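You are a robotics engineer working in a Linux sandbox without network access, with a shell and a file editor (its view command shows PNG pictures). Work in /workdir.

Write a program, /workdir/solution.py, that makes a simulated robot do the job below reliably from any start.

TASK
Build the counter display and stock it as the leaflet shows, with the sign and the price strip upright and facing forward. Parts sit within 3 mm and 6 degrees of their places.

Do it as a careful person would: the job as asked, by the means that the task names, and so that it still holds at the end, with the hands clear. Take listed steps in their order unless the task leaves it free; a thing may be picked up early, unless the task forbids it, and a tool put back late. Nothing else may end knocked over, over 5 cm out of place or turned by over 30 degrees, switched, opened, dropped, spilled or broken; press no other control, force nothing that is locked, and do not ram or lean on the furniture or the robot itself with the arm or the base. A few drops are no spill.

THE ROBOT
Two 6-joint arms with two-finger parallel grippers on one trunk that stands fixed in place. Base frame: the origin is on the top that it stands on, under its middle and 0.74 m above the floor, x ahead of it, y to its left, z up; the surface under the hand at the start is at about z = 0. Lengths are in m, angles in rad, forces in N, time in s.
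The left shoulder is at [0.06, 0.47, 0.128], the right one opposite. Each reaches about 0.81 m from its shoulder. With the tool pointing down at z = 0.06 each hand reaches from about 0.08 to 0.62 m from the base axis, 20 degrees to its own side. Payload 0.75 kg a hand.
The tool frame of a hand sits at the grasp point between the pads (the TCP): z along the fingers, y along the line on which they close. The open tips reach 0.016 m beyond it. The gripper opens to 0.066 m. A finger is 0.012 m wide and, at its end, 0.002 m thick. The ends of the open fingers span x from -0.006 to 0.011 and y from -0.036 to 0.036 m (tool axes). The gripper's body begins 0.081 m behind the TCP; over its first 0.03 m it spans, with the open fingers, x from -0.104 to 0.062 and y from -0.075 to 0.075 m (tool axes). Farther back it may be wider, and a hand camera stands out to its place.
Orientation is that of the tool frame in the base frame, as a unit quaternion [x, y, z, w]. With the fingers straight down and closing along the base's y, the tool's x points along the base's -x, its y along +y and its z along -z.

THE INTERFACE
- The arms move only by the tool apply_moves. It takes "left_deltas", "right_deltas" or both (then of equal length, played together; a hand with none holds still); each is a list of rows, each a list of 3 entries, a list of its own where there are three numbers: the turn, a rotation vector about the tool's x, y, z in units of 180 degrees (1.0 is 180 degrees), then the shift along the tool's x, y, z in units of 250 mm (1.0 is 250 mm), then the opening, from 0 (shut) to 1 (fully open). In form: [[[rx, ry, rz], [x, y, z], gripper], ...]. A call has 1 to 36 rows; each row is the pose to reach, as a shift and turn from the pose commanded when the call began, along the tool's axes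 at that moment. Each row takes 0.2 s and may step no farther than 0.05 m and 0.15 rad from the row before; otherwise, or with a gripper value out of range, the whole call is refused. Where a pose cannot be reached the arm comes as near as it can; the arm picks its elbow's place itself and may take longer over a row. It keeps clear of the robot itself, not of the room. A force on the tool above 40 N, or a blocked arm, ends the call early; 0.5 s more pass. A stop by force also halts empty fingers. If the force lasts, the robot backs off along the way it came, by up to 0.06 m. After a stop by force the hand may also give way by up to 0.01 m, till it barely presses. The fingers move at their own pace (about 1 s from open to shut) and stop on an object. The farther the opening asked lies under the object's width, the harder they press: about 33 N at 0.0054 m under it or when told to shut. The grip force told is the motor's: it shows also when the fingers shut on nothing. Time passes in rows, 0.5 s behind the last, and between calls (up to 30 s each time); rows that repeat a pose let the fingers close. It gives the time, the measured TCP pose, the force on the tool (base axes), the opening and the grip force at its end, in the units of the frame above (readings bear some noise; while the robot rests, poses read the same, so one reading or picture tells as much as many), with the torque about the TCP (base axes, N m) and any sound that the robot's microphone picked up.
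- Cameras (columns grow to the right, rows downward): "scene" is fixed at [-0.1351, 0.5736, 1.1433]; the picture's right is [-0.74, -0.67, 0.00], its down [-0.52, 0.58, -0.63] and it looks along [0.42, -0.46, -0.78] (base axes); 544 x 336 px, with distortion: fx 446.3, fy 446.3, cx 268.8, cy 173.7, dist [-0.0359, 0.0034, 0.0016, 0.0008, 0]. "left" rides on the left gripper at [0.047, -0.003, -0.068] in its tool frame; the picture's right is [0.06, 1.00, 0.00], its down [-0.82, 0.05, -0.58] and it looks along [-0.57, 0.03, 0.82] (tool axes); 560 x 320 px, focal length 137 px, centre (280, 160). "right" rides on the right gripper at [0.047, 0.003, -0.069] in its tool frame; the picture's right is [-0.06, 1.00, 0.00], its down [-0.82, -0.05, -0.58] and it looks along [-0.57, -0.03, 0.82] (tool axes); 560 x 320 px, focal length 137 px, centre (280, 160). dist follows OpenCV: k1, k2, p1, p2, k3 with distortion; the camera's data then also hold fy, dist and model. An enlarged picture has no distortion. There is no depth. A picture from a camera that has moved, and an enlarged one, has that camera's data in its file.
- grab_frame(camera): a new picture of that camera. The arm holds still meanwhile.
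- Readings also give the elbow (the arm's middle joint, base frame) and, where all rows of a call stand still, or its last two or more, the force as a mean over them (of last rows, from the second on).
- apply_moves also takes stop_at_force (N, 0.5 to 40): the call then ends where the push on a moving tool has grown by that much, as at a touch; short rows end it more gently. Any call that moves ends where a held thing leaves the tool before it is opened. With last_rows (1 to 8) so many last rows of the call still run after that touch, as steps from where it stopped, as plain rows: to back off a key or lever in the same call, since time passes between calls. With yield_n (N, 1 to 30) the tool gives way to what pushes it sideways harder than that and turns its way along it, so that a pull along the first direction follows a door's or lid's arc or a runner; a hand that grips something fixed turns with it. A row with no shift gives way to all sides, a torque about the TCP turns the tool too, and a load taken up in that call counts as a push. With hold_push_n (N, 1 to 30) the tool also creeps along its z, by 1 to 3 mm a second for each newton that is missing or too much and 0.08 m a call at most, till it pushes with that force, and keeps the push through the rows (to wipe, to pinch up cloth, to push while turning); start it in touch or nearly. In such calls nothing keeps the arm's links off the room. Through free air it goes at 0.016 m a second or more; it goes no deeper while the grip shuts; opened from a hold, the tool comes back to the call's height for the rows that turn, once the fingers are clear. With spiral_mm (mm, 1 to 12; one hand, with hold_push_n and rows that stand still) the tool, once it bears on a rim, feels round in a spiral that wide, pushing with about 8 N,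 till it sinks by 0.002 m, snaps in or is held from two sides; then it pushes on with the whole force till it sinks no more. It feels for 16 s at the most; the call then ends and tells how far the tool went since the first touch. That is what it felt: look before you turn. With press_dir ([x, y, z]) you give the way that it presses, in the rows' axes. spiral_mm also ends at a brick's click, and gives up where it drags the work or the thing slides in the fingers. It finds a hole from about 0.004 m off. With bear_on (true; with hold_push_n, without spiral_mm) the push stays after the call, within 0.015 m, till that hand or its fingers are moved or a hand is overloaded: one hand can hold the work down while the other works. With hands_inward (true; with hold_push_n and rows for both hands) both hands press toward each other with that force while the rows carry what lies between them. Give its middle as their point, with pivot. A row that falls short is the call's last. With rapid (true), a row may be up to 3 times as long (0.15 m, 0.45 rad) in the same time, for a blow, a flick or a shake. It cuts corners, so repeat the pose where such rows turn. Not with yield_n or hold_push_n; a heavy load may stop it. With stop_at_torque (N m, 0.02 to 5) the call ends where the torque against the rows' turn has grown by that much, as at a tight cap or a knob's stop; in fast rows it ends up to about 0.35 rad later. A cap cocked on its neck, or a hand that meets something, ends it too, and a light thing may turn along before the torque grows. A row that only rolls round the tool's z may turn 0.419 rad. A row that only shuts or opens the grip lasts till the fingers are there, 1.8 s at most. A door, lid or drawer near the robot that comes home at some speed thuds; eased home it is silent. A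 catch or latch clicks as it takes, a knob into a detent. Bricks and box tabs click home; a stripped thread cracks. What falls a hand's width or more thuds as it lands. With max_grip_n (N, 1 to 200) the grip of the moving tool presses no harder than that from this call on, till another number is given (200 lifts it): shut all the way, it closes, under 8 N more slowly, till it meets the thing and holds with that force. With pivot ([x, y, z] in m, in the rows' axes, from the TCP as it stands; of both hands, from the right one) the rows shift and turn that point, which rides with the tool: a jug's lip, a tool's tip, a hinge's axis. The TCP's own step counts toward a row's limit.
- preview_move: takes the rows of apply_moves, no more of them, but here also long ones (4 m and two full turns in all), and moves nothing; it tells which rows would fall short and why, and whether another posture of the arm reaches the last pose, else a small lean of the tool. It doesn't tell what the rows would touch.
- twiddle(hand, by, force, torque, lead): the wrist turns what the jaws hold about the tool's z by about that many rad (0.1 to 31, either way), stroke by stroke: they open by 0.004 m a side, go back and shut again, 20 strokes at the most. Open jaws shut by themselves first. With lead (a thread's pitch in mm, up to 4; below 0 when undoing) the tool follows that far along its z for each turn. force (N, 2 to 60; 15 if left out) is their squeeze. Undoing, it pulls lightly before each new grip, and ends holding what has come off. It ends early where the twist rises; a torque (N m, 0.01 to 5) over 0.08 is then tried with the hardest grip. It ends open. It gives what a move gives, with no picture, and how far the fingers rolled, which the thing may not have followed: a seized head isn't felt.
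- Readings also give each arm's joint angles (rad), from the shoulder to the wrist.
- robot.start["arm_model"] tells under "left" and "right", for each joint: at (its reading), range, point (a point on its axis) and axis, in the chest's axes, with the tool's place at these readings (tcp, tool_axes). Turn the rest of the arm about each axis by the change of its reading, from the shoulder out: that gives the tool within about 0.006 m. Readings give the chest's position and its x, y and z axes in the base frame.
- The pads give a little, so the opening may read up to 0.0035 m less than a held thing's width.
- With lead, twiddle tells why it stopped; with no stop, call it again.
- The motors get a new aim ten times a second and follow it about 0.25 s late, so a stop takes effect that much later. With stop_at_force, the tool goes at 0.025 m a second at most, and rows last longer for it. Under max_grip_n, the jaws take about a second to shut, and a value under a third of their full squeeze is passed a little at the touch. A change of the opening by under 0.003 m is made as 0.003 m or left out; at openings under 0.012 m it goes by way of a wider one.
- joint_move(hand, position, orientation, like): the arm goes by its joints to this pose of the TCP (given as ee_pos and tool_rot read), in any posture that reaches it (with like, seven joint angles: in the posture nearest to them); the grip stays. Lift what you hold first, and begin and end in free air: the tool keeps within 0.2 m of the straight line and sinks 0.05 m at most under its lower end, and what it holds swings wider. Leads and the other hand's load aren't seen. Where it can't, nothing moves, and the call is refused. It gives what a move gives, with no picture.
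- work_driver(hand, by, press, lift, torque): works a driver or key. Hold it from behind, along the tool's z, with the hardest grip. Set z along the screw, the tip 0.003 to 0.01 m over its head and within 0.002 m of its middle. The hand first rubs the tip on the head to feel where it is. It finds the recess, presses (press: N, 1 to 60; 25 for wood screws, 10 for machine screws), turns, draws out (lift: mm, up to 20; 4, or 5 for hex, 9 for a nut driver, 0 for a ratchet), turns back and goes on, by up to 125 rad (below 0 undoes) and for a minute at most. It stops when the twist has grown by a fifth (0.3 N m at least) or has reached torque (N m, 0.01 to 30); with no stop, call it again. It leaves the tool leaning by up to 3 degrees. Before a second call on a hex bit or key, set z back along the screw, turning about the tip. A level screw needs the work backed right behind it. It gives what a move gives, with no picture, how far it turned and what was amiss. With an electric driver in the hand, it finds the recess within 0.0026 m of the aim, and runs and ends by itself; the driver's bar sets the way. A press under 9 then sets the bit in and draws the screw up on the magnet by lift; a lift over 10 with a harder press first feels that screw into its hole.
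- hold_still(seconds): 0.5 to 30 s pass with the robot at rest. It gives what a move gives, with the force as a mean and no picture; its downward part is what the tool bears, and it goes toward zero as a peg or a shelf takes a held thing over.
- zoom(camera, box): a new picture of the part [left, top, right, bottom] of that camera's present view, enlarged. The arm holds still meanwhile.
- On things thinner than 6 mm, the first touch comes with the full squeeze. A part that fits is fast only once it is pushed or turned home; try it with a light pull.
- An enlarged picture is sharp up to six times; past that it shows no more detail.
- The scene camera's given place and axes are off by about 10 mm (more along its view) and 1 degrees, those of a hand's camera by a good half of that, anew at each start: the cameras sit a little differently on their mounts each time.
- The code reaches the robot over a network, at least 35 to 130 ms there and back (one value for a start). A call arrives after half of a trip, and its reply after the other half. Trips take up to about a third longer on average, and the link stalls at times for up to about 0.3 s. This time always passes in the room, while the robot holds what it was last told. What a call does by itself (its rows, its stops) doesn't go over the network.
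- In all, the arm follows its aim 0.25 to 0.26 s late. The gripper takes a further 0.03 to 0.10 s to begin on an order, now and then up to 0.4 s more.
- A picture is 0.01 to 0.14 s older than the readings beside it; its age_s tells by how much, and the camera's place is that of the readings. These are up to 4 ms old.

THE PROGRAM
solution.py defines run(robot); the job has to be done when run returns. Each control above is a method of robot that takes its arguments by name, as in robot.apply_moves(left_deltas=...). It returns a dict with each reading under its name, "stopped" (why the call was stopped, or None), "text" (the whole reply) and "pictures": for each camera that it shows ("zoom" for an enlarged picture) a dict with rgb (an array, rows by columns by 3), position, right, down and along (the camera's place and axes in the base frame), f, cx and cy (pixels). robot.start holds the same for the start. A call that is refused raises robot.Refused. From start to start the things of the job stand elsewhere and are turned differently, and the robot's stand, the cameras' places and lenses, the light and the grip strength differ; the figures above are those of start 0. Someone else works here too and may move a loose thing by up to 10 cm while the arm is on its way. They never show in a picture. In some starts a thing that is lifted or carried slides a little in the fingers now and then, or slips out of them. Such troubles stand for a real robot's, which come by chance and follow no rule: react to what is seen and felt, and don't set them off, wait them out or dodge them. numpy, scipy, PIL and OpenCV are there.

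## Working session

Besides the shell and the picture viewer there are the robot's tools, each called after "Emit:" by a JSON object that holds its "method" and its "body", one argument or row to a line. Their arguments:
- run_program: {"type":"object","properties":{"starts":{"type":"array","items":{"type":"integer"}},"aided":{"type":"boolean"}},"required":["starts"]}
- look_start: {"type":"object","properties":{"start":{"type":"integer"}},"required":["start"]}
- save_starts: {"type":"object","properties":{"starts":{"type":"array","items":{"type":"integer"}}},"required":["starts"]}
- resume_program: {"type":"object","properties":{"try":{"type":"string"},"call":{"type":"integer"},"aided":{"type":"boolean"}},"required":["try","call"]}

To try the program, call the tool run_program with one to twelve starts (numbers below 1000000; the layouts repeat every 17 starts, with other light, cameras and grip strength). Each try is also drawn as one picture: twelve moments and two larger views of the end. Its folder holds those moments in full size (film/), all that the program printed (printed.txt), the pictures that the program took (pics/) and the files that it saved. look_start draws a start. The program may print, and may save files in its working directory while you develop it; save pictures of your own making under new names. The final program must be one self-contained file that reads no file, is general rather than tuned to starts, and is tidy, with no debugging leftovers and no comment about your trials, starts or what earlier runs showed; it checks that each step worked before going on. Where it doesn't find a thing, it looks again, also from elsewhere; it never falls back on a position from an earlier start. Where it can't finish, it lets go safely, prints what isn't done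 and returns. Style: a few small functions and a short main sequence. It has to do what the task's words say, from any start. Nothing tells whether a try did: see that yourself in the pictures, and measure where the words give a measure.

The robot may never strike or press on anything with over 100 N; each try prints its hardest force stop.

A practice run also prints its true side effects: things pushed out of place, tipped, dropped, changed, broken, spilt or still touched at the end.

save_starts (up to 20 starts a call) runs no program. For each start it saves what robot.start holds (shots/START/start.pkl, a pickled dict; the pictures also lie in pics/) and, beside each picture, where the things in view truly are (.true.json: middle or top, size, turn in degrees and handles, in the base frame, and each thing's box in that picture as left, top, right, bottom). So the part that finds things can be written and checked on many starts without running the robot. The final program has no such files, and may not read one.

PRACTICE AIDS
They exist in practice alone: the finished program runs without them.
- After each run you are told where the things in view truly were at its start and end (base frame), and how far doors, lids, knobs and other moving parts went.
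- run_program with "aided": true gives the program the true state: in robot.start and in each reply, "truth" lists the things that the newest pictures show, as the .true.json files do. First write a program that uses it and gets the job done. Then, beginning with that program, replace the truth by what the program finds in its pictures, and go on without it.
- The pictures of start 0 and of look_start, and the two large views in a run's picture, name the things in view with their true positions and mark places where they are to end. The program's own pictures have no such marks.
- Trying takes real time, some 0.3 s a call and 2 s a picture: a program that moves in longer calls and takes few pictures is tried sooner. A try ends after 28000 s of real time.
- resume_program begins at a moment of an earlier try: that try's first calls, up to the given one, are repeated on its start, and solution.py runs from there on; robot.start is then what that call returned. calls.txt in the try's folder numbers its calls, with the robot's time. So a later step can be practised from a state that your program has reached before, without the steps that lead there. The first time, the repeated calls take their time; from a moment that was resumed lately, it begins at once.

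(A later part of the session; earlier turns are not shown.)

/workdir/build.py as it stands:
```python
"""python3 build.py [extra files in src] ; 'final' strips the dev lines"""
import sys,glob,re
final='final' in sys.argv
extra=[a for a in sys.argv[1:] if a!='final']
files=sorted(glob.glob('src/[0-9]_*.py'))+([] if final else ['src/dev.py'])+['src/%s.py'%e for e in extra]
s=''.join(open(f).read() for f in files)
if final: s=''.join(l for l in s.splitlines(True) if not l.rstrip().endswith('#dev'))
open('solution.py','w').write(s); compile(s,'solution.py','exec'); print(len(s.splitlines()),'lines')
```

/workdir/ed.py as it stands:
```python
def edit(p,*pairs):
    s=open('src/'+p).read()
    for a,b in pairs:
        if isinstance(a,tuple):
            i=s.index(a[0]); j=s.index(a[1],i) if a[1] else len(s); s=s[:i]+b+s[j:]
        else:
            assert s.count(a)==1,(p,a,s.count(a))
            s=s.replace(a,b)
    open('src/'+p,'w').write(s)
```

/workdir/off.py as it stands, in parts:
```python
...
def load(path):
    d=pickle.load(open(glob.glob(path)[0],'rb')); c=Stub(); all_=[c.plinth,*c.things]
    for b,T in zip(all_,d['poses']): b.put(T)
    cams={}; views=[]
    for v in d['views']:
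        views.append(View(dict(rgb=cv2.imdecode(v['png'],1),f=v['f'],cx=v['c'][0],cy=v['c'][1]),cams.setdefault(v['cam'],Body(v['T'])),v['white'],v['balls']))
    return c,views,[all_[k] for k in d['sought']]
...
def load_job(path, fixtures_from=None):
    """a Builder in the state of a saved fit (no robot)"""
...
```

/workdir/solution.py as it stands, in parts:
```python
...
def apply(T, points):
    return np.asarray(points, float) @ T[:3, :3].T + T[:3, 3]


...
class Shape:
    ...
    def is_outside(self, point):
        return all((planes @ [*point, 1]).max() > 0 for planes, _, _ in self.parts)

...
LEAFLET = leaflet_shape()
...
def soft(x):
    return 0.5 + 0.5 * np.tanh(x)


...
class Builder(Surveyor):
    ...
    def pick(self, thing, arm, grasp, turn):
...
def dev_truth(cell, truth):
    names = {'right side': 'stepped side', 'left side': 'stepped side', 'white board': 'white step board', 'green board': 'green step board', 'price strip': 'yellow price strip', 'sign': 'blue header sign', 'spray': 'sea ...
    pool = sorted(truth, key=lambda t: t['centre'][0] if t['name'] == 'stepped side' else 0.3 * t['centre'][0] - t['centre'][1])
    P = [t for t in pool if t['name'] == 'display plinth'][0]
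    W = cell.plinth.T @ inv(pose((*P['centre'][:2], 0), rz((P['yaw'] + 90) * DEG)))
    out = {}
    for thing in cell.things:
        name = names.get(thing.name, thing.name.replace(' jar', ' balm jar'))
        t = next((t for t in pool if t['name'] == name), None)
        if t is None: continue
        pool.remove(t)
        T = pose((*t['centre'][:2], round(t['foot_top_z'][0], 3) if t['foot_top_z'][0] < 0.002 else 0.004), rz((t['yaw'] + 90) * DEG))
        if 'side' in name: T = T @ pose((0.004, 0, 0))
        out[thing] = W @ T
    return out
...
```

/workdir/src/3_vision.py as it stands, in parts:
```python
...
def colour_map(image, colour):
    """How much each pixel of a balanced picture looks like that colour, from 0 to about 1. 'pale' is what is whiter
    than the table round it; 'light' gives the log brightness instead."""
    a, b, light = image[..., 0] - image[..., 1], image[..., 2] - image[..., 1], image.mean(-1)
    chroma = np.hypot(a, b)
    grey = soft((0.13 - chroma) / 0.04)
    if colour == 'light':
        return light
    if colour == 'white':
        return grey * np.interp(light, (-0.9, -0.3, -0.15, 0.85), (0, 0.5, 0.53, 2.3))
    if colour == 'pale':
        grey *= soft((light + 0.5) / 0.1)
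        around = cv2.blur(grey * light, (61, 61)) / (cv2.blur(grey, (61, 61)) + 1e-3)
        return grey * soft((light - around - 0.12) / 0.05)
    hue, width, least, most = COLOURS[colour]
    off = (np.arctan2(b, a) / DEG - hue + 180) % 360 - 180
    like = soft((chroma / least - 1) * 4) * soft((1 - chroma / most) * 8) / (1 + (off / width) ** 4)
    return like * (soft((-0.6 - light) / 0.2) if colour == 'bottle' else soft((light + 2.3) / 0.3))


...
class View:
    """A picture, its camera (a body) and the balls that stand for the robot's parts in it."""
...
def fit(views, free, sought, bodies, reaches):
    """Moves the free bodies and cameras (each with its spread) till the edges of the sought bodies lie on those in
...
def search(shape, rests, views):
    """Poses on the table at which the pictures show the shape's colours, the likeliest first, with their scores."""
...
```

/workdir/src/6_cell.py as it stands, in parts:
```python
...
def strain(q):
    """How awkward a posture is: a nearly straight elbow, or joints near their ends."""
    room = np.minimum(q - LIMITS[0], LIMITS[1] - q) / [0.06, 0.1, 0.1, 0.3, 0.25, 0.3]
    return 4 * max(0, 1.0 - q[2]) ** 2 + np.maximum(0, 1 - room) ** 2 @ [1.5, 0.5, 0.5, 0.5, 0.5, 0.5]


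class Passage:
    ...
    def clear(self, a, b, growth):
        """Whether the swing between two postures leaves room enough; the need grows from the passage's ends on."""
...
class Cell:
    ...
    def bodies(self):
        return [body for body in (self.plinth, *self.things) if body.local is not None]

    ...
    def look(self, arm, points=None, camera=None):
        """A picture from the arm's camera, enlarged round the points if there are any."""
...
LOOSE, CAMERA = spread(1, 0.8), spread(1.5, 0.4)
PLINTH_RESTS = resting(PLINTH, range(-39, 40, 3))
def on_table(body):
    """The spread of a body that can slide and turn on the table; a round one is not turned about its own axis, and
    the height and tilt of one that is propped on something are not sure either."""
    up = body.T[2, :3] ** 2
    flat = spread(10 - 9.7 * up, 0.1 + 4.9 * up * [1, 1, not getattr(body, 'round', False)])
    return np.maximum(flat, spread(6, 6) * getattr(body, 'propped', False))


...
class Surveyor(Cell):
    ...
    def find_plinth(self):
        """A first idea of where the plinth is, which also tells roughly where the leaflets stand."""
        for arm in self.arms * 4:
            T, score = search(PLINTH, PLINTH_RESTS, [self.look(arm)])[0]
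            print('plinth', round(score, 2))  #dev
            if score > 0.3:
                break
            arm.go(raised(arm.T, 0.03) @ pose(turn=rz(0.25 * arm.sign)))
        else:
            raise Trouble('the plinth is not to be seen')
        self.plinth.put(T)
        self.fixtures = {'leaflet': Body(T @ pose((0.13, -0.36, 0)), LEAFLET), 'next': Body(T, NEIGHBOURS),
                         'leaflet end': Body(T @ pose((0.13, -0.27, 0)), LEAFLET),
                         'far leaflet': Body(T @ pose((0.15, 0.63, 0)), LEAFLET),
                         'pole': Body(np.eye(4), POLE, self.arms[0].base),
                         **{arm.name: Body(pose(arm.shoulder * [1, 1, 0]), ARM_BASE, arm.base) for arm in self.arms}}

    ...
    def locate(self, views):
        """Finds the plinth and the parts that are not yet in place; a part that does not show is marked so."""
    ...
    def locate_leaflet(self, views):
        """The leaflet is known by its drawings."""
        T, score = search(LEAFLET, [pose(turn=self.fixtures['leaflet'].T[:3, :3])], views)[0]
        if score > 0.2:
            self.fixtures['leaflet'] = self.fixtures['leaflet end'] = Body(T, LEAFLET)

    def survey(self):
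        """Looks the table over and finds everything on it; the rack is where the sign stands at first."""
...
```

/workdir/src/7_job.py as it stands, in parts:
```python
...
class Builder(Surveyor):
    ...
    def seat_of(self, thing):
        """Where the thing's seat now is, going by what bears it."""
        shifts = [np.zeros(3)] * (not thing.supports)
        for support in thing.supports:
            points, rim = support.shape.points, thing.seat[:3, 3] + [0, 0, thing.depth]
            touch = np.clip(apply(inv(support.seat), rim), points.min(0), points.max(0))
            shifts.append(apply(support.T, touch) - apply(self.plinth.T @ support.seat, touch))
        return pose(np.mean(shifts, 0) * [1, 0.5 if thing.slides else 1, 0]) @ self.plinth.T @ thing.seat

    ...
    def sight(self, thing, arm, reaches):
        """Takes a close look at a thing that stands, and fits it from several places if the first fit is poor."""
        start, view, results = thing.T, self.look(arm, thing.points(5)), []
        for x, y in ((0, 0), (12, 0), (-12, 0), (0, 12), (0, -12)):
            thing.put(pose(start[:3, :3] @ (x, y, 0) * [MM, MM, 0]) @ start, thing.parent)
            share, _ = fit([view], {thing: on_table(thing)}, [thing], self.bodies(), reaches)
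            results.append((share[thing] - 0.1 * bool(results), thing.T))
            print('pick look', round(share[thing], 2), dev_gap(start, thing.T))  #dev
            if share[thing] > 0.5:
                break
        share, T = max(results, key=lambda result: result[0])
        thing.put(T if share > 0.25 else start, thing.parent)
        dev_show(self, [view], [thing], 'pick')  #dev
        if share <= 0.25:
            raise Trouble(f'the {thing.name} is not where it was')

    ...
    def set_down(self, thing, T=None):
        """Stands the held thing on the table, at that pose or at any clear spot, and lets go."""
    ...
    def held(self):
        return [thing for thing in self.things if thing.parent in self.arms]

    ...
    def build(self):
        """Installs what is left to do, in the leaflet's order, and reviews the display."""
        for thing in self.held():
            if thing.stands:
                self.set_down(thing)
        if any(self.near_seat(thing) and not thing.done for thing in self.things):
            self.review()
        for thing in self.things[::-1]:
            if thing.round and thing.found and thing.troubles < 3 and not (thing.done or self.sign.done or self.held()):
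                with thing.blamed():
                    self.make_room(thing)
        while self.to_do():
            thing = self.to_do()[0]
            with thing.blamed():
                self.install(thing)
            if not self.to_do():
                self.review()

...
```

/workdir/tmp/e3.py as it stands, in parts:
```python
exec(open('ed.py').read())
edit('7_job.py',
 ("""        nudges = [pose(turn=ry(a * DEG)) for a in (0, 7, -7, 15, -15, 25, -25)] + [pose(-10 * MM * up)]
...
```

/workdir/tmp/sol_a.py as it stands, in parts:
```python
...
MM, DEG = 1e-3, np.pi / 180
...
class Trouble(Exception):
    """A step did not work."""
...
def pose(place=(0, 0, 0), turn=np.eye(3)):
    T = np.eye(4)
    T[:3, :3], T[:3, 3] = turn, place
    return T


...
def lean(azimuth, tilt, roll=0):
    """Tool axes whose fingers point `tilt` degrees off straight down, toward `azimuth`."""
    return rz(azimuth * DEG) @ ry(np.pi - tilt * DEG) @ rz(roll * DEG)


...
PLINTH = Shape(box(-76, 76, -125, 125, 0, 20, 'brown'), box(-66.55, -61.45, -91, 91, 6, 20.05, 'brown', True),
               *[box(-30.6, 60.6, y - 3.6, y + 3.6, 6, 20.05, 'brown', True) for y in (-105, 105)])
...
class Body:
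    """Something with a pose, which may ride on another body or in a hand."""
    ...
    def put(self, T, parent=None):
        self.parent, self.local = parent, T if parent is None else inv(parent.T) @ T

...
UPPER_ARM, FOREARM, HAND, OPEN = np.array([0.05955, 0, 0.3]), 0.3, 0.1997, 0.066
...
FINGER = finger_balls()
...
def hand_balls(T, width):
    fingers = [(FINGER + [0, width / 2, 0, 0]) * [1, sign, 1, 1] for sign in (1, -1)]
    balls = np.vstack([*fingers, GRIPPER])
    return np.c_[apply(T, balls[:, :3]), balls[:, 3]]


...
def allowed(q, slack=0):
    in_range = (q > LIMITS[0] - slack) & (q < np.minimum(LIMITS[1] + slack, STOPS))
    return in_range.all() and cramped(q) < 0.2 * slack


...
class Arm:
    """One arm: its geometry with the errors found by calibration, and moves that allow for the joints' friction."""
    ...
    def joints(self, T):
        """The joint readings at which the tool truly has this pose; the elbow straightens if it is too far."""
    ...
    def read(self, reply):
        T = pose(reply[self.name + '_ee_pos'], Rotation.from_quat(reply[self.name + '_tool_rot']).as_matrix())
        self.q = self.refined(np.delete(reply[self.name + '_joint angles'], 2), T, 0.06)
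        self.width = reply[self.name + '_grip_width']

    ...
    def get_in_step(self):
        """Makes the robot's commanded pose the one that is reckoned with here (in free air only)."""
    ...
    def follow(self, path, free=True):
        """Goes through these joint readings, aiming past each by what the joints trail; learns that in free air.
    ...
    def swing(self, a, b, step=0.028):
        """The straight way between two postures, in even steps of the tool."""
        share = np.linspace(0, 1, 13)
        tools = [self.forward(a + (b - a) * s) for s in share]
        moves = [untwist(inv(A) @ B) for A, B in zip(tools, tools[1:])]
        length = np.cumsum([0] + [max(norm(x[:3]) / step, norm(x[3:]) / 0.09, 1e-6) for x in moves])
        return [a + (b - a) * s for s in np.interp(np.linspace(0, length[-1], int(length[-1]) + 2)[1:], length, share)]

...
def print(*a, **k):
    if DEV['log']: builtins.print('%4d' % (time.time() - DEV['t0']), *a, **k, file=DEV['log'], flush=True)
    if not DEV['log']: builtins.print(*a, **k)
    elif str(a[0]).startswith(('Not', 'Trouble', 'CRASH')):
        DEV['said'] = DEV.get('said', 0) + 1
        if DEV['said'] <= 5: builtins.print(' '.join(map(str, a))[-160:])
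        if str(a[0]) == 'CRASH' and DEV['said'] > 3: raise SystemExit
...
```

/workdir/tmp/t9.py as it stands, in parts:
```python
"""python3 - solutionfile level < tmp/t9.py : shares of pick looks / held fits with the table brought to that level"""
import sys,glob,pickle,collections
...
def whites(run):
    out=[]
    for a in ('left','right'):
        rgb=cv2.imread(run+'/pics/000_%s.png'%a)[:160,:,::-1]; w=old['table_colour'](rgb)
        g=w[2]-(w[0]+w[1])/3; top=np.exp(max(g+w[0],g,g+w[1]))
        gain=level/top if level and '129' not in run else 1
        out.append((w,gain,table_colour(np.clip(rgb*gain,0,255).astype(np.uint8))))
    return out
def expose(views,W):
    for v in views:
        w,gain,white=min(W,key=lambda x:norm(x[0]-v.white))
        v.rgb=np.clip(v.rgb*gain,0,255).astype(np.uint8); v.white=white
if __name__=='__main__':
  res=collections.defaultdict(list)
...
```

```bash
cd /workdir && cat tmp/t5.py; grep -n "def find_plinth" -B2 -A20 src/6_cell.py | head -5; cat fake.py | head -60
```

```text
exec(open('off.py').read())
import sys
def print(*a,**k): pass
runs=sorted(glob.glob('runs/02[58]_*'))+['runs/024_start89']
for r in runs[int(sys.argv[1])::2]:
    job=load_job(r+'/000survey.pkl'); _,views,_=load(r+'/000survey.pkl')
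    d=pickle.load(open(sorted(glob.glob(r+'/001*.pkl'))[0],'rb')); t0=time.time()
    job.locate_leaflet(views); job.locate(views)
    off=[norm((t.T-T)[:3,3])/MM if t.found else np.nan for t,T in zip(job.things,d['poses'][1:])]
    builtins.print(r[-3:],np.round(off).astype(int) if np.isfinite(off).all() else np.round(off),'%.0fs'%(time.time()-t0),flush=True)
191-    """Finds out where the cameras, the fingers and the parts are."""
192-
193:    def find_plinth(self):
194-        """A first idea of where the plinth is, which also tells roughly where the leaflets stand."""
195-        for arm in self.arms * 4:
"""offline kinematic dry run: python3 fake.py start..."""
import sys,json,time,pickle
exec(open('solution.py').read())
class Fake:
    class Refused(Exception): pass
    def __init__(s,n):
        s.start=pickle.load(open(f'shots/{n}/start.pkl','rb')); s.calls=0; s.rows=0
        tr={}
        for c in ('scene','left','right'):
            for t in json.load(open(f'shots/{n}/pics/000_{c}.true.json'))['things']: tr[t['name'],tuple(t['centre'])]=t
        s.start['truth']=list(tr.values()); s.A={h:Arm(s,h) for h in ('left','right')}; s.w={h:0.066 for h in s.A}; s.cmd={h:a.q.copy() for h,a in s.A.items()}
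    def reply(s):
        r=dict(s.start); r['text']=''
        for h,a in s.A.items():
            q=s.cmd[h]; T=a.forward(q); r[h+'_ee_pos']=T[:3,3]; r[h+'_tool_rot']=Rotation.from_matrix(T[:3,:3]).as_quat(); r[h+'_joint angles']=np.insert(q,2,0); r[h+'_grip_width']=s.w[h]
        return r
    def apply_moves(s,**k):
        s.calls+=1
        for h,a in s.A.items():
            if h+'_deltas' in k:
                T=a.forward(s.cmd[h]); last=np.eye(4); s.rows+=len(k[h+'_deltas'])
                for r,x,g in k[h+'_deltas']:
                    D=twist(np.r_[np.array(x)*.25,np.array(r)*np.pi]); d=untwist(inv(last)@D); last=D
                    assert norm(d[:3])<0.05 and norm(d[3:])<0.15,d
                s.cmd[h]=a.joints(T@D); s.w[h]=g*0.066 if g>0 else s.held
        return s.reply()
    def joint_move(s,hand,like,**k): s.cmd[hand]=np.delete(like,2); return s.reply()
    def hold_still(s,seconds): return s.reply()
    def grab_frame(s,camera):
        if camera=='scene': return {}
        a=s.A[camera]; T=a.forward(s.cmd[camera])@a.mount
        return {'pictures':{camera:dict(s.start['pictures'][camera],position=T[:3,3],right=T[:3,0],down=T[:3,1],along=T[:3,2])}}
    def zoom(s,camera,box): return {'pictures':{'zoom':s.grab_frame(camera)['pictures'][camera]}}
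def fit(views,free,sought,bodies,reaches=()): return {b:1.0 for b in sought},np.eye(6*len(free))*1e-8
def dev_show(*a,**k): pass
CUR={}
def search(shape,rests,views):
    job=CUR['job']; tr=job.robot.start['truth']
    if shape is PLINTH:
        P=[t for t in tr if t['name']=='display plinth'][0]; return [(pose((*P['centre'][:2],0)),1.0)]
    if shape is LEAFLET: return [(None,0)]
    return [(T,1.0) for t,T in dev_truth(job,tr).items() if t.shape is shape]
_init=Builder.__init__
def init(self,robot):
    _init(self,robot); CUR['job']=self
    for a in self.arms: a.trail=lambda q: np.zeros((2,6))
Builder.__init__=init
_pick=Builder.pick
def pick(self,thing,arm,grasp,turn): self.robot.held=grasp.width-0.0012; return _pick(self,thing,arm,grasp,turn)
Builder.pick=pick
def print(*a,**k):
    if str(a[0]).startswith(('==','visit','Trouble','Not','!','stand','CRASH','EXP')): builtins.print(*a,**k)
for n in sys.argv[1:]:
    f=Fake(int(n)); t=time.time(); builtins.print('START',n)
    DEV['exp']=n=='1'; dev_run(f)
    builtins.print('calls',f.calls,'rows',f.rows,'cpu %.0f'%(time.time()-t))
```

```bash
cd /workdir && python3 - <<'E'
exec(open('ed.py').read())
edit('6_cell.py',(("    def find_plinth(self):","        self.plinth.put(T)\n"),'''    def find_plinth(self):
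        """A first idea of where the plinth is, which also tells roughly where the leaflets stand. While it does not
        show, the hands go up and toward the middle to look again."""
        for y in (0.3, 0.16, 0.38, 0.23):
            peaks = [search(PLINTH, PLINTH_RESTS, [self.look(arm)])[0] for arm in self.arms]
            T, score = max(peaks, key=lambda peak: peak[1])
            print('plinth', round(score, 2))  #dev
            if score > 0.33:
                break
            for arm in self.arms:
                arm.get_in_step()
                arm.follow(arm.swing(arm.q, arm.joints(pose((0.27, -y * arm.sign, 0.28), lean(0, 0)))))
        else:
            raise Trouble('the plinth is not to be seen')
'''))
edit('7_job.py',("""        shifts = [np.zeros(3)] * (not thing.supports)
        for support in thing.supports:
""","""        supports = [support for support in thing.supports if support.done]
        shifts = [np.zeros(3)] * (not supports)
        for support in supports:
"""),("""            share, _ = fit([view], {thing: on_table(thing)}, [thing], self.bodies(), reaches)
""","""            free = {thing: np.maximum(on_table(thing), CAMERA * thing.stands)}
            share, _ = fit([view], free, [thing], self.bodies(), reaches)
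"""),("""        for thing in self.held():
            if thing.stands:
                self.set_down(thing)
        if any(self.near""","""        for thing in self.things:
            if thing.local is None and thing.troubles < 2:
                thing.troubles += 1
                raise Trouble(f'the {thing.name} has not been seen yet')
        for thing in self.held():
            if thing.stands:
                self.set_down(thing)
        if any(self.near"""))
E
python3 build.py; python3 - <<'E'
exec(open('off.py').read())
for n in sorted(int(p.split('/')[1]) for p in glob.glob('shots/*/start.pkl')):
    class R: pass
    r=R(); r.start=pickle.load(open('shots/%d/start.pkl'%n,'rb')); arms=[Arm(r,'left'),Arm(r,'right')]
    P=[t for c in ('scene','left','right') for t in json.load(open(f'shots/{n}/pics/000_{c}.true.json'))['things'] if t['name']=='display plinth']
    o=[]
    for a in arms:
        v=View(r.start['pictures'][a.name],Body(a.T@a.eye),a.white,hand_balls(a.T,OPEN)[:2*len(FINGER)])
        pk=search(PLINTH,PLINTH_RESTS,[v]); T,s=pk[0]; far=max([sc for U,sc in pk if norm((U-T)[:2,3])>0.06]+[0])
        o.append('%.2f (%.2f) %s %3.0f'%(s,far,((T[:2,3]-P[0]['centre'][:2])/MM).round() if P else '?',np.degrees(np.arctan2(T[1,0],T[0,0]))))
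    ok=[round(strain(q),1) if allowed(q) else 'X' for a in arms for y in (0.3,0.16,0.38,0.23) for q in [a.joints(pose((0.27,-y*a.sign,0.28),lean(0,0)))]]
    print(n,*o,'' if max(ok,key=str)==0 else ok,arms[0].shoulder.round(2) if n<3 else '',sep=' | ')
E
```

```text
1718 lines
0 | 0.45 (0.24) [-18. -10.]  -3 | 0.58 (0.27) [14. 14.]   0 |  | [0.06 0.47 0.13]
1 | 0.47 (0.27) [ 18. -10.]   3 | 0.50 (0.25) [-34.  10.]   0 |  | [0.06 0.47 0.13]
2 | 0.55 (0.23) [-4. -6.]   0 | 0.38 (0.18) [ 4. -2.]   0 |  | [0.06 0.47 0.13]
3 | 0.37 (0.19) [34.  8.]   3 | 0.52 (0.30) [-2. -8.]   0 |  | 
4 | 0.37 (0.18) [ 26. -18.]   0 | 0.39 (0.22) [ 14. -18.]   3 |  | 
5 | 0.55 (0.27) [12. 18.]  -3 | 0.49 (0.27) [-24.  -2.]   3 |  | 
6 | 0.52 (0.27) [-16. -24.]  -3 | 0.45 (0.20) [ 8. -8.]   0 |  | 
7 | 0.49 (0.27) [-10. -14.]   0 | 0.52 (0.22) [2. 2.]   0 |  | 
8 | 0.41 (0.23) [-12.   8.]  -3 | 0.52 (0.22) [ 8. -4.]   0 |  | 
9 | 0.53 (0.26) [-18.   0.]  -3 | 0.48 (0.21) [2. 4.]   0 |  | 
10 | 0.65 (0.31) [-4.  8.]   0 | 0.34 (0.16) [24.  0.]  -3 |  | 
11 | 0.29 (0.17) [12.  8.]   3 | 0.51 (0.25) [-20.  20.]   0 |  | 
12 | 0.41 (0.25) [ 4. 16.]  -3 | 0.58 (0.26) [ 12. -16.]   0 |  | 
13 | 0.49 (0.22) [0. 4.]   3 | 0.53 (0.25) [-4. -4.]   3 |  | 
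14 | 0.40 (0.22) [10. -2.]   0 | 0.52 (0.25) [-10.  14.]  -3 |  | 
15 | 0.56 (0.26) [-16.   0.]   0 | 0.58 (0.28) [-8. -8.]   0 |  | 
16 | 0.35 (0.16) [12.  4.]   3 | 0.56 (0.25) [-4.  0.]  -3 |  | 
57 | 0.32 (0.18) [  8. -32.]   0 | 0.60 (0.27) [ 12. -12.]   0 |  | 
70 | 0.62 (0.30) [  8. -18.]   0 | 0.50 (0.24) [-4.  2.]   0 |  | 
77 | 0.46 (0.25) [-18. -12.]   0 | 0.51 (0.21) [6. 8.]   0 |  | 
83 | 0.51 (0.22) [-4.  0.]   0 | 0.39 (0.17) [ 24. -12.]  -3 |  | 
127 | 0.31 (0.17) ?   3 | 0.13 (0.10) ?   0 |  | 
129 | 0.61 (0.29) [4. 4.]   0 | 0.51 (0.24) [-4.  4.]   0 |  | 
136 | 0.56 (0.28) [-18.  -6.]  -3 | 0.56 (0.27) [ 2. 10.]   0 |  | 
137 | 0.38 (0.25) [26. 18.]   0 | 0.58 (0.29) [-18.   2.]   0 |  | 
138 | 0.59 (0.25) [  0. -10.]   0 | 0.55 (0.28) [-12.   6.]   0 |  | 
139 | 0.63 (0.28) [2. 8.]   3 | 0.41 (0.20) [ 10. -20.]   0 |  | 
140 | 0.34 (0.18) [ 10. -10.]   0 | 0.44 (0.23) [ 18. -18.]   3 |  | 
141 | 0.29 (0.17) [-4. 18.]  -3 | 0.33 (0.19) [-24. -14.]   3 |  | 
142 | 0.47 (0.28) [-16. -32.]  -3 | 0.60 (0.28) [ 0. -4.]   0 |  | 
143 | 0.47 (0.24) [-10. -18.]   0 | 0.50 (0.25) [2. 6.]   0 |  | 
144 | 0.50 (0.27) ?  -3 | 0.10 (0.09) ?   0 |  | 
145 | 0.51 (0.24) [-26.  -4.]  -3 | 0.47 (0.23) [6. 8.]   0 |  | 
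146 | 0.50 (0.26) [-4. -4.]   0 | 0.54 (0.26) [4. 0.]   0 |  | 
147 | 0.41 (0.17) [32. 12.]   3 | 0.46 (0.22) [-24.  12.]   0 |  | 
148 | 0.44 (0.25) [12. 16.]  -3 | 0.54 (0.26) [ 12. -20.]   0 |  | 
149 | 0.58 (0.27) [8. 8.]   3 | 0.53 (0.27) [-20.   4.]   3 |  | 
150 | 0.45 (0.24) [-2. -6.]   0 | 0.52 (0.24) [-2. 18.]   0 |  | 
151 | 0.49 (0.25) [-4.  8.]   0 | 0.56 (0.29) [-4.  0.]   0 |  | 
152 | 0.29 (0.29) [-12.  12.]   0 | 0.44 (0.20) [-4.  4.]   0 |  | 
153 | 0.51 (0.26) [-14. -14.]  -3 | 0.46 (0.20) [6. 6.]   0 |  | 
```

```bash
cd /workdir && python3 - <<'E'
exec(open('ed.py').read())
edit('6_cell.py',("        for y in (0.3, 0.16, 0.38, 0.23):\n","        for least, y in ((0.4, 0.3), (0.35, 0.16), (0.3, 0.38), (0.25, 0.23)):\n"),("            if score > 0.33:\n","            if score > least:\n"))
E
python3 build.py; cat > tmp/t5.py <<'E'
import sys
exec(open('tmp/t9.py').read().split("if __name__")[0])
said=[]
def print(*a,**k): said.append(a)
runs=sorted(glob.glob('runs/02[58]_*/000survey.pkl'))[int(only)::3]+sorted(glob.glob('runs/033_start129/00[01]survey.pkl'))*(level==0)
for f in runs:
    r=f.rsplit('/',1)[0]
    job=load_job(f); _,views,_=load(f); expose(views,whites(r)); said.clear()
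    for t in job.things: t.put(None); t.found=False
    d=pickle.load(open(sorted(glob.glob(r+'/00*pick.pkl'))[0],'rb')); t0=time.time()
    job.locate_leaflet(views); job.locate(views)
    off=[norm((t.T-T)[:3,3])/MM if t.found else np.nan for t,T in zip(job.things,d['poses'][1:])]
    builtins.print(r[-3:],np.round(off).astype(int) if np.isfinite(off).all() else np.round(off),'%.0fs'%(time.time()-t0),[(float(a[2]),float(a[3])) for a in said if a[1:2]==('white board',)],flush=True)
E
python3 - solution.py 0 0 < tmp/t5.py > tmp/x1.txt & python3 - solution.py 280 0 < tmp/t5.py > tmp/x2.txt; wait; cat tmp/x1.txt; echo; cat tmp/x2.txt
```

```text
1718 lines
Still running in the background as job /tmp/bash_jobs.1000/3968e275b3bd (pid 14756).
```

```bash
cd /workdir && cat tmp/x1.txt; echo; cat tmp/x2.txt; top -bn1 | head -12
```

```text
100 [0 0 0 0 0 0 0 0 0 0 0 0 0 0] 68s [(0.43, 0.68)]
103 [0 0 0 0 0 0 0 0 0 0 0 0 0 0] 65s [(0.35, 0.6)]
106 [0 0 0 0 0 0 0 0 0 0 1 0 0 0] 57s [(0.3, 0.64)]
109 [0 0 0 0 0 0 0 0 0 0 1 0 0 0] 57s [(0.34, 0.67)]
112 [0 0 2 0 0 0 0 0 1 0 0 0 0 0] 67s [(0.22, 0.6)]
115 [1 0 0 0 0 0 0 0 0 0 0 0 0 0] 57s [(0.46, 0.75)]
118 [0 0 0 0 0 0 0 1 0 0 0 0 0 0] 56s [(0.38, 0.71)]
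121 [1 0 0 0 0 0 0 0 0 0 0 0 0 0] 46s [(0.36, 0.74)]
129 [ 0  0 14  1  1  1  1  1  0  1  1  0  1  0] 60s [(0.18, 0.44), (0.16, 0.05), (0.15, 0.14), (0.15, 0.2)]
129 [0 0 8 0 0 0 0 0 0 0 0 0 0 0] 59s [(0.25, 0.23), (0.19, 0.09), (0.17, 0.12), (0.16, 0.11)]

100 [1 0 1 0 0 1 0 0 0 0 0 0 0 0] 90s [(0.26, 0.31), (0.21, 0.09), (0.21, 0.12), (0.2, 0.1)]
103 [0 0 1 0 1 0 0 0 0 0 0 0 0 0] 70s [(0.2, 0.35), (0.15, 0.06), (0.15, 0.13), (0.14, 0.05)]
106 [  0   0 866   0   0   0   0   0   0   0   1   0   1   0] 80s [(0.17, 0.04), (0.15, 0.08), (0.15, 0.04), (0.14, 0.13)]
109 [0 0 1 0 0 0 0 0 0 0 1 0 0 0] 65s [(0.23, 0.48), (0.21, 0.26), (0.17, 0.16), (0.16, 0.22)]
112 [ 0.  0. nan  0.  0.  0.  0.  0.  1.  1.  0.  0.  0.  0.] 77s [(0.22, 0.03), (0.21, 0.01), (0.21, 0.03), (0.2, 0.01)]
115 [1 0 0 0 4 1 0 0 0 0 0 0 1 0] 74s [(0.18, 0.4), (0.17, 0.17), (0.16, 0.12), (0.16, 0.17)]
118 [0 0 0 0 0 0 0 1 0 0 0 0 0 0] 63s [(0.22, 0.51), (0.18, 0.07), (0.17, 0.03)]
121 [2 0 1 0 0 0 0 0 0 1 0 0 0 0] 62s [(0.3, 0.54)]
top - 11:59:31 up 17:37,  0 users,  load average: 2.38, 2.61, 2.00
Tasks: 79 total, 2 running, 77 sleep, 0 d-sleep, 0 stopped, 0 zombie
%Cpu(s):  0.0 us,  2.4 sy,  0.0 ni, 95.1 id,  0.0 wa,  0.0 hi,  0.0 si,  2.4 st 
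MiB Mem :   3984.7 total,   3147.4 free,    396.6 used,    736.5 buff/cache     
MiB Swap:      0.0 total,      0.0 free,      0.0 used.   3588.1 avail Mem 

  PID USER      PR  NI    VIRT    RES    SHR S  %CPU  %MEM     TIME+ COMMAND
    1 root      10 -10   67264  14644  10128 S   0.0   0.4   7:02.65 process_a+
    2 root      20   0       0      0      0 S   0.0   0.0   0:00.02 kthreadd
    3 root      20   0       0      0      0 S   0.0   0.0   0:00.00 pool_work+
    4 root       0 -20       0      0      0 I   0.0   0.0   0:00.00 kworker/R+
    5 root       0 -20       0      0      0 I   0.0   0.0   0:00.00 kworker/R+
```

```bash
cd /workdir && cat > tmp/t12.py <<'E'
import sys
exec(open('tmp/t9.py').read().split("if __name__")[0])
def print(*a,**k): pass
base_map=colour_map
def variant(win,thr,wid):
    def cm(image,colour):
        if colour!='pale': return base_map(image,colour)
        a, b, light = image[..., 0] - image[..., 1], image[..., 2] - image[..., 1], image.mean(-1)
        grey = soft((0.13 - np.hypot(a,b)) / 0.04)*soft((light + 0.5) / 0.1)
        around = cv2.blur(grey * light, (win, win)) / (cv2.blur(grey, (win, win)) + 1e-3)
        return grey * soft((light - around - thr) / wid)
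    return cm
V=eval(only)
runs=sorted(glob.glob('runs/02[58]_*/000survey.pkl'))[::2]+sorted(glob.glob('runs/033_start129/00[01]survey.pkl'))
out={v:[] for v in V}
for f in runs:
    r=f.rsplit('/',1)[0]
    d=pickle.load(open(sorted(glob.glob(r+'/00*pick.pkl'))[0],'rb')); true=d['poses'][3]
    c,views,_=load(f); expose(views,whites(r)); t=c.things[2]; L=pickle.load(open(f,'rb'))['fixtures']['leaflet']
    for v in V:
        colour_map=variant(*v)
        for w in views: w.maps={}
        pk=[(T,s) for T,s in search(t.shape,t.rests[0],views) if LEAFLET.is_outside(apply(inv(L)@T,t.shape.centre))]
        k=next((k for k,(T,s) in enumerate(pk) if norm((T-true)[:2,3])<0.022 and abs(T[:2,0]@true[:2,0])>0.99),99)
        false=max(s for T,s in pk if norm((T-true)[:2,3])>0.1)
        out[v].append('%d:%.1f'%(k,pk[k][1]/false if k<99 else 0))
for v in V: builtins.print(v,*out[v])
E
V="[(61,.12,.05),(31,.08,.05),(21,.06,.04),(41,.1,.08)]"; timeout 560 python3 - solution.py 0 "$V" < tmp/t12.py > tmp/x1.txt & timeout 560 python3 - solution.py 280 "$V" < tmp/t12.py > tmp/x2.txt; wait; cat tmp/x1.txt; echo; cat tmp/x2.txt
```

```text
(61, 0.12, 0.05) 0:1.9 0:1.8 0:1.9 0:1.9 0:1.9 0:1.7 0:1.3 0:2.0 0:2.0 0:2.1 0:2.1 0:1.7 0:1.1 0:1.3
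(31, 0.08, 0.05) 0:1.9 0:1.9 0:1.8 0:1.8 0:1.8 0:1.9 0:1.2 0:1.7 0:2.0 0:2.1 0:2.0 0:1.6 0:1.2 0:1.3
(21, 0.06, 0.04) 0:1.8 0:1.8 0:1.9 0:1.8 0:1.8 0:1.7 0:1.1 0:1.6 0:2.0 0:2.1 0:2.0 0:1.4 0:1.2 0:1.3
(41, 0.1, 0.08) 0:1.9 0:1.9 0:1.8 0:1.8 0:1.8 0:1.8 0:1.3 0:1.9 0:1.9 0:2.2 0:2.0 0:1.8 0:1.2 0:1.4

(61, 0.12, 0.05) 0:1.4 2:0.8 0:1.5 99:0.0 0:1.7 99:0.0 4:0.9 99:0.0 0:1.2 0:1.2 0:1.8 0:1.3 0:1.1 0:1.3
(31, 0.08, 0.05) 0:1.5 0:1.0 0:1.5 7:0.9 0:1.8 99:0.0 0:1.1 3:0.9 0:1.3 0:1.6 0:2.0 0:1.3 0:1.2 0:1.3
(21, 0.06, 0.04) 0:1.4 0:1.2 0:1.6 2:1.0 0:1.8 99:0.0 0:1.0 0:1.0 0:1.2 0:1.6 0:2.3 0:1.1 0:1.2 0:1.3
(41, 0.1, 0.08) 0:1.5 2:0.9 0:1.6 99:0.0 0:1.8 99:0.0 0:1.2 99:0.0 0:1.4 0:1.4 0:1.9 0:1.3 0:1.2 0:1.4
```

```bash
cd /workdir && python3 - <<'E'
exec(open('ed.py').read())
edit('3_vision.py',("(61, 61)) / (cv2.blur(grey, (61, 61))","(23, 23)) / (cv2.blur(grey, (23, 23))"),("around - 0.12) / 0.05)","around - 0.065) / 0.04)"))
E
python3 build.py; grep -n hold_still runs/032_start127/calls.txt; python3 - <<'E'
import cv2,numpy as np,glob,os
fs=sorted(glob.glob('runs/032_start127/pics/*.png'),key=lambda f:int(os.path.basename(f).split('_')[0]))
names=[os.path.basename(f)[:-4] for f in fs]
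idx=[k for k,n in enumerate(names) if 'zoom' not in n and k>60]
print(len(fs),[names[k] for k in idx][::11]); k=idx[0]
sel=fs[k-48:k-40]+fs[k-8:k-4]
ims=[]
for f in sel:
    im=cv2.imread(f); im=cv2.resize(im,(448,256),interpolation=cv2.INTER_AREA); cv2.putText(im,f.split('/')[-1],(5,20),0,0.7,(0,0,255),2); ims.append(im)
cv2.imwrite('tmp/a.png',np.vstack([np.hstack(ims[i:i+4]) for i in range(0,len(ims),4)]))
E
```

```text
1718 lines
779:779 1359.9 s hold_still
930:930 1597.4 s hold_still
415 ['845_left']
```

View /workdir/tmp/a.png

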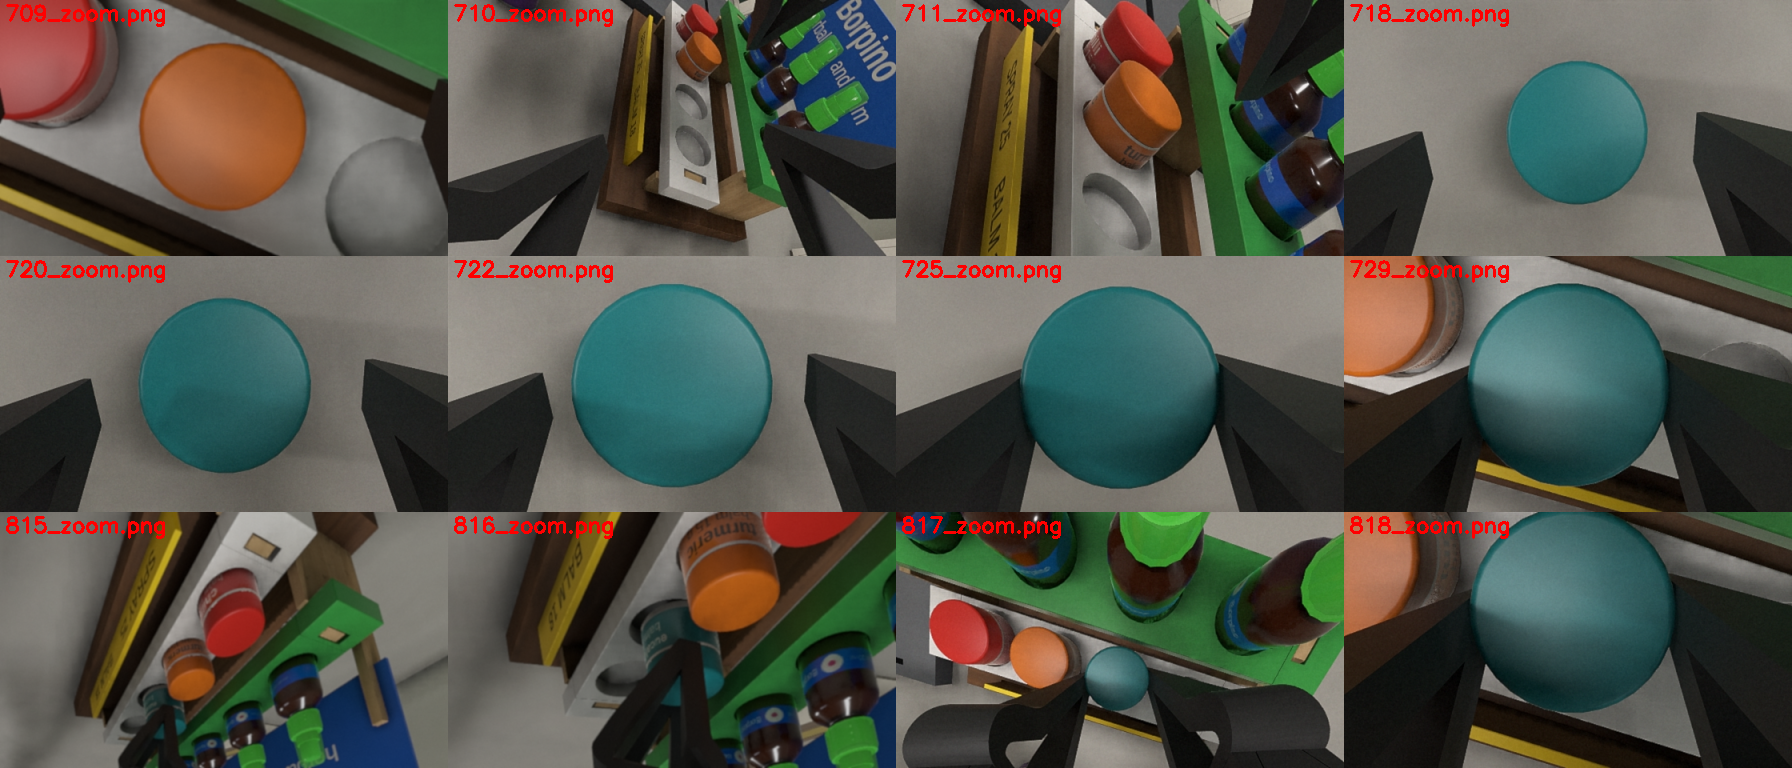

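```bash
cd /workdir && python3 - <<'E'
import cv2,numpy as np,glob,os,json
fs=sorted(glob.glob('runs/032_start127/pics/*.png'),key=lambda f:int(os.path.basename(f).split('_')[0]))
num=lambda f:int(os.path.basename(f).split('_')[0])
sel=[f for f in fs if num(f)>729 and 'zoom' in f]
J={f:json.load(open(f[:-4]+'.json')) for f in sel}
left=[f for f in sel if J[f]['position'][1]>0.12 and J[f]['f']>450]
print([ (num(f),round(J[f]['position'][2]*1000,1)) for f in sel if J[f]['position'][1]<=0.12 and J[f]['f']>400])
print(len(left))
ims=[]
for f in left[:28:1]:
    im=cv2.imread(f)[:,120:440]; im=np.clip(im*1.7,0,255).astype(np.uint8); im=cv2.resize(im,(256,256),interpolation=cv2.INTER_AREA); cv2.putText(im,str(num(f)),(5,20),0,0.7,(0,0,255),2); ims.append(im)
while len(ims)%7: ims.append(ims[0]*0)
cv2.imwrite('tmp/a.png',np.vstack([np.hstack(ims[i:i+7]) for i in range(0,len(ims),7)]))
E
```

```text
[(737, 175.7), (747, 170.0), (757, 169.9), (767, 169.7), (777, 169.9), (787, 169.8), (798, 169.7), (808, 169.8), (818, 169.5), (828, 169.6), (859, 150.5), (867, 166.6), (869, 139.2), (871, 116.9), (876, 150.4), (881, 195.4), (888, 175.5), (898, 170.6), (908, 170.8), (918, 170.4), (928, 170.9), (938, 170.4), (949, 170.5), (959, 170.5), (969, 170.3), (979, 170.8), (1014, 150.6), (1022, 167.8), (1024, 138.7), (1026, 117.3), (1029, 150.8), (1033, 198.3), (1041, 174.6), (1051, 170.7), (1061, 171.2), (1071, 170.9), (1081, 170.7), (1090, 162.6), (1097, 216.1), (1105, 165.2), (1107, 134.9), (1113, 145.4), (1117, 194.0), (1122, 175.9), (1123, 100.4), (1124, 100.4), (1129, 161.6), (1130, 99.2), (1131, 99.1), (1136, 209.6), (1137, 98.5), (1138, 98.5)]
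28
```

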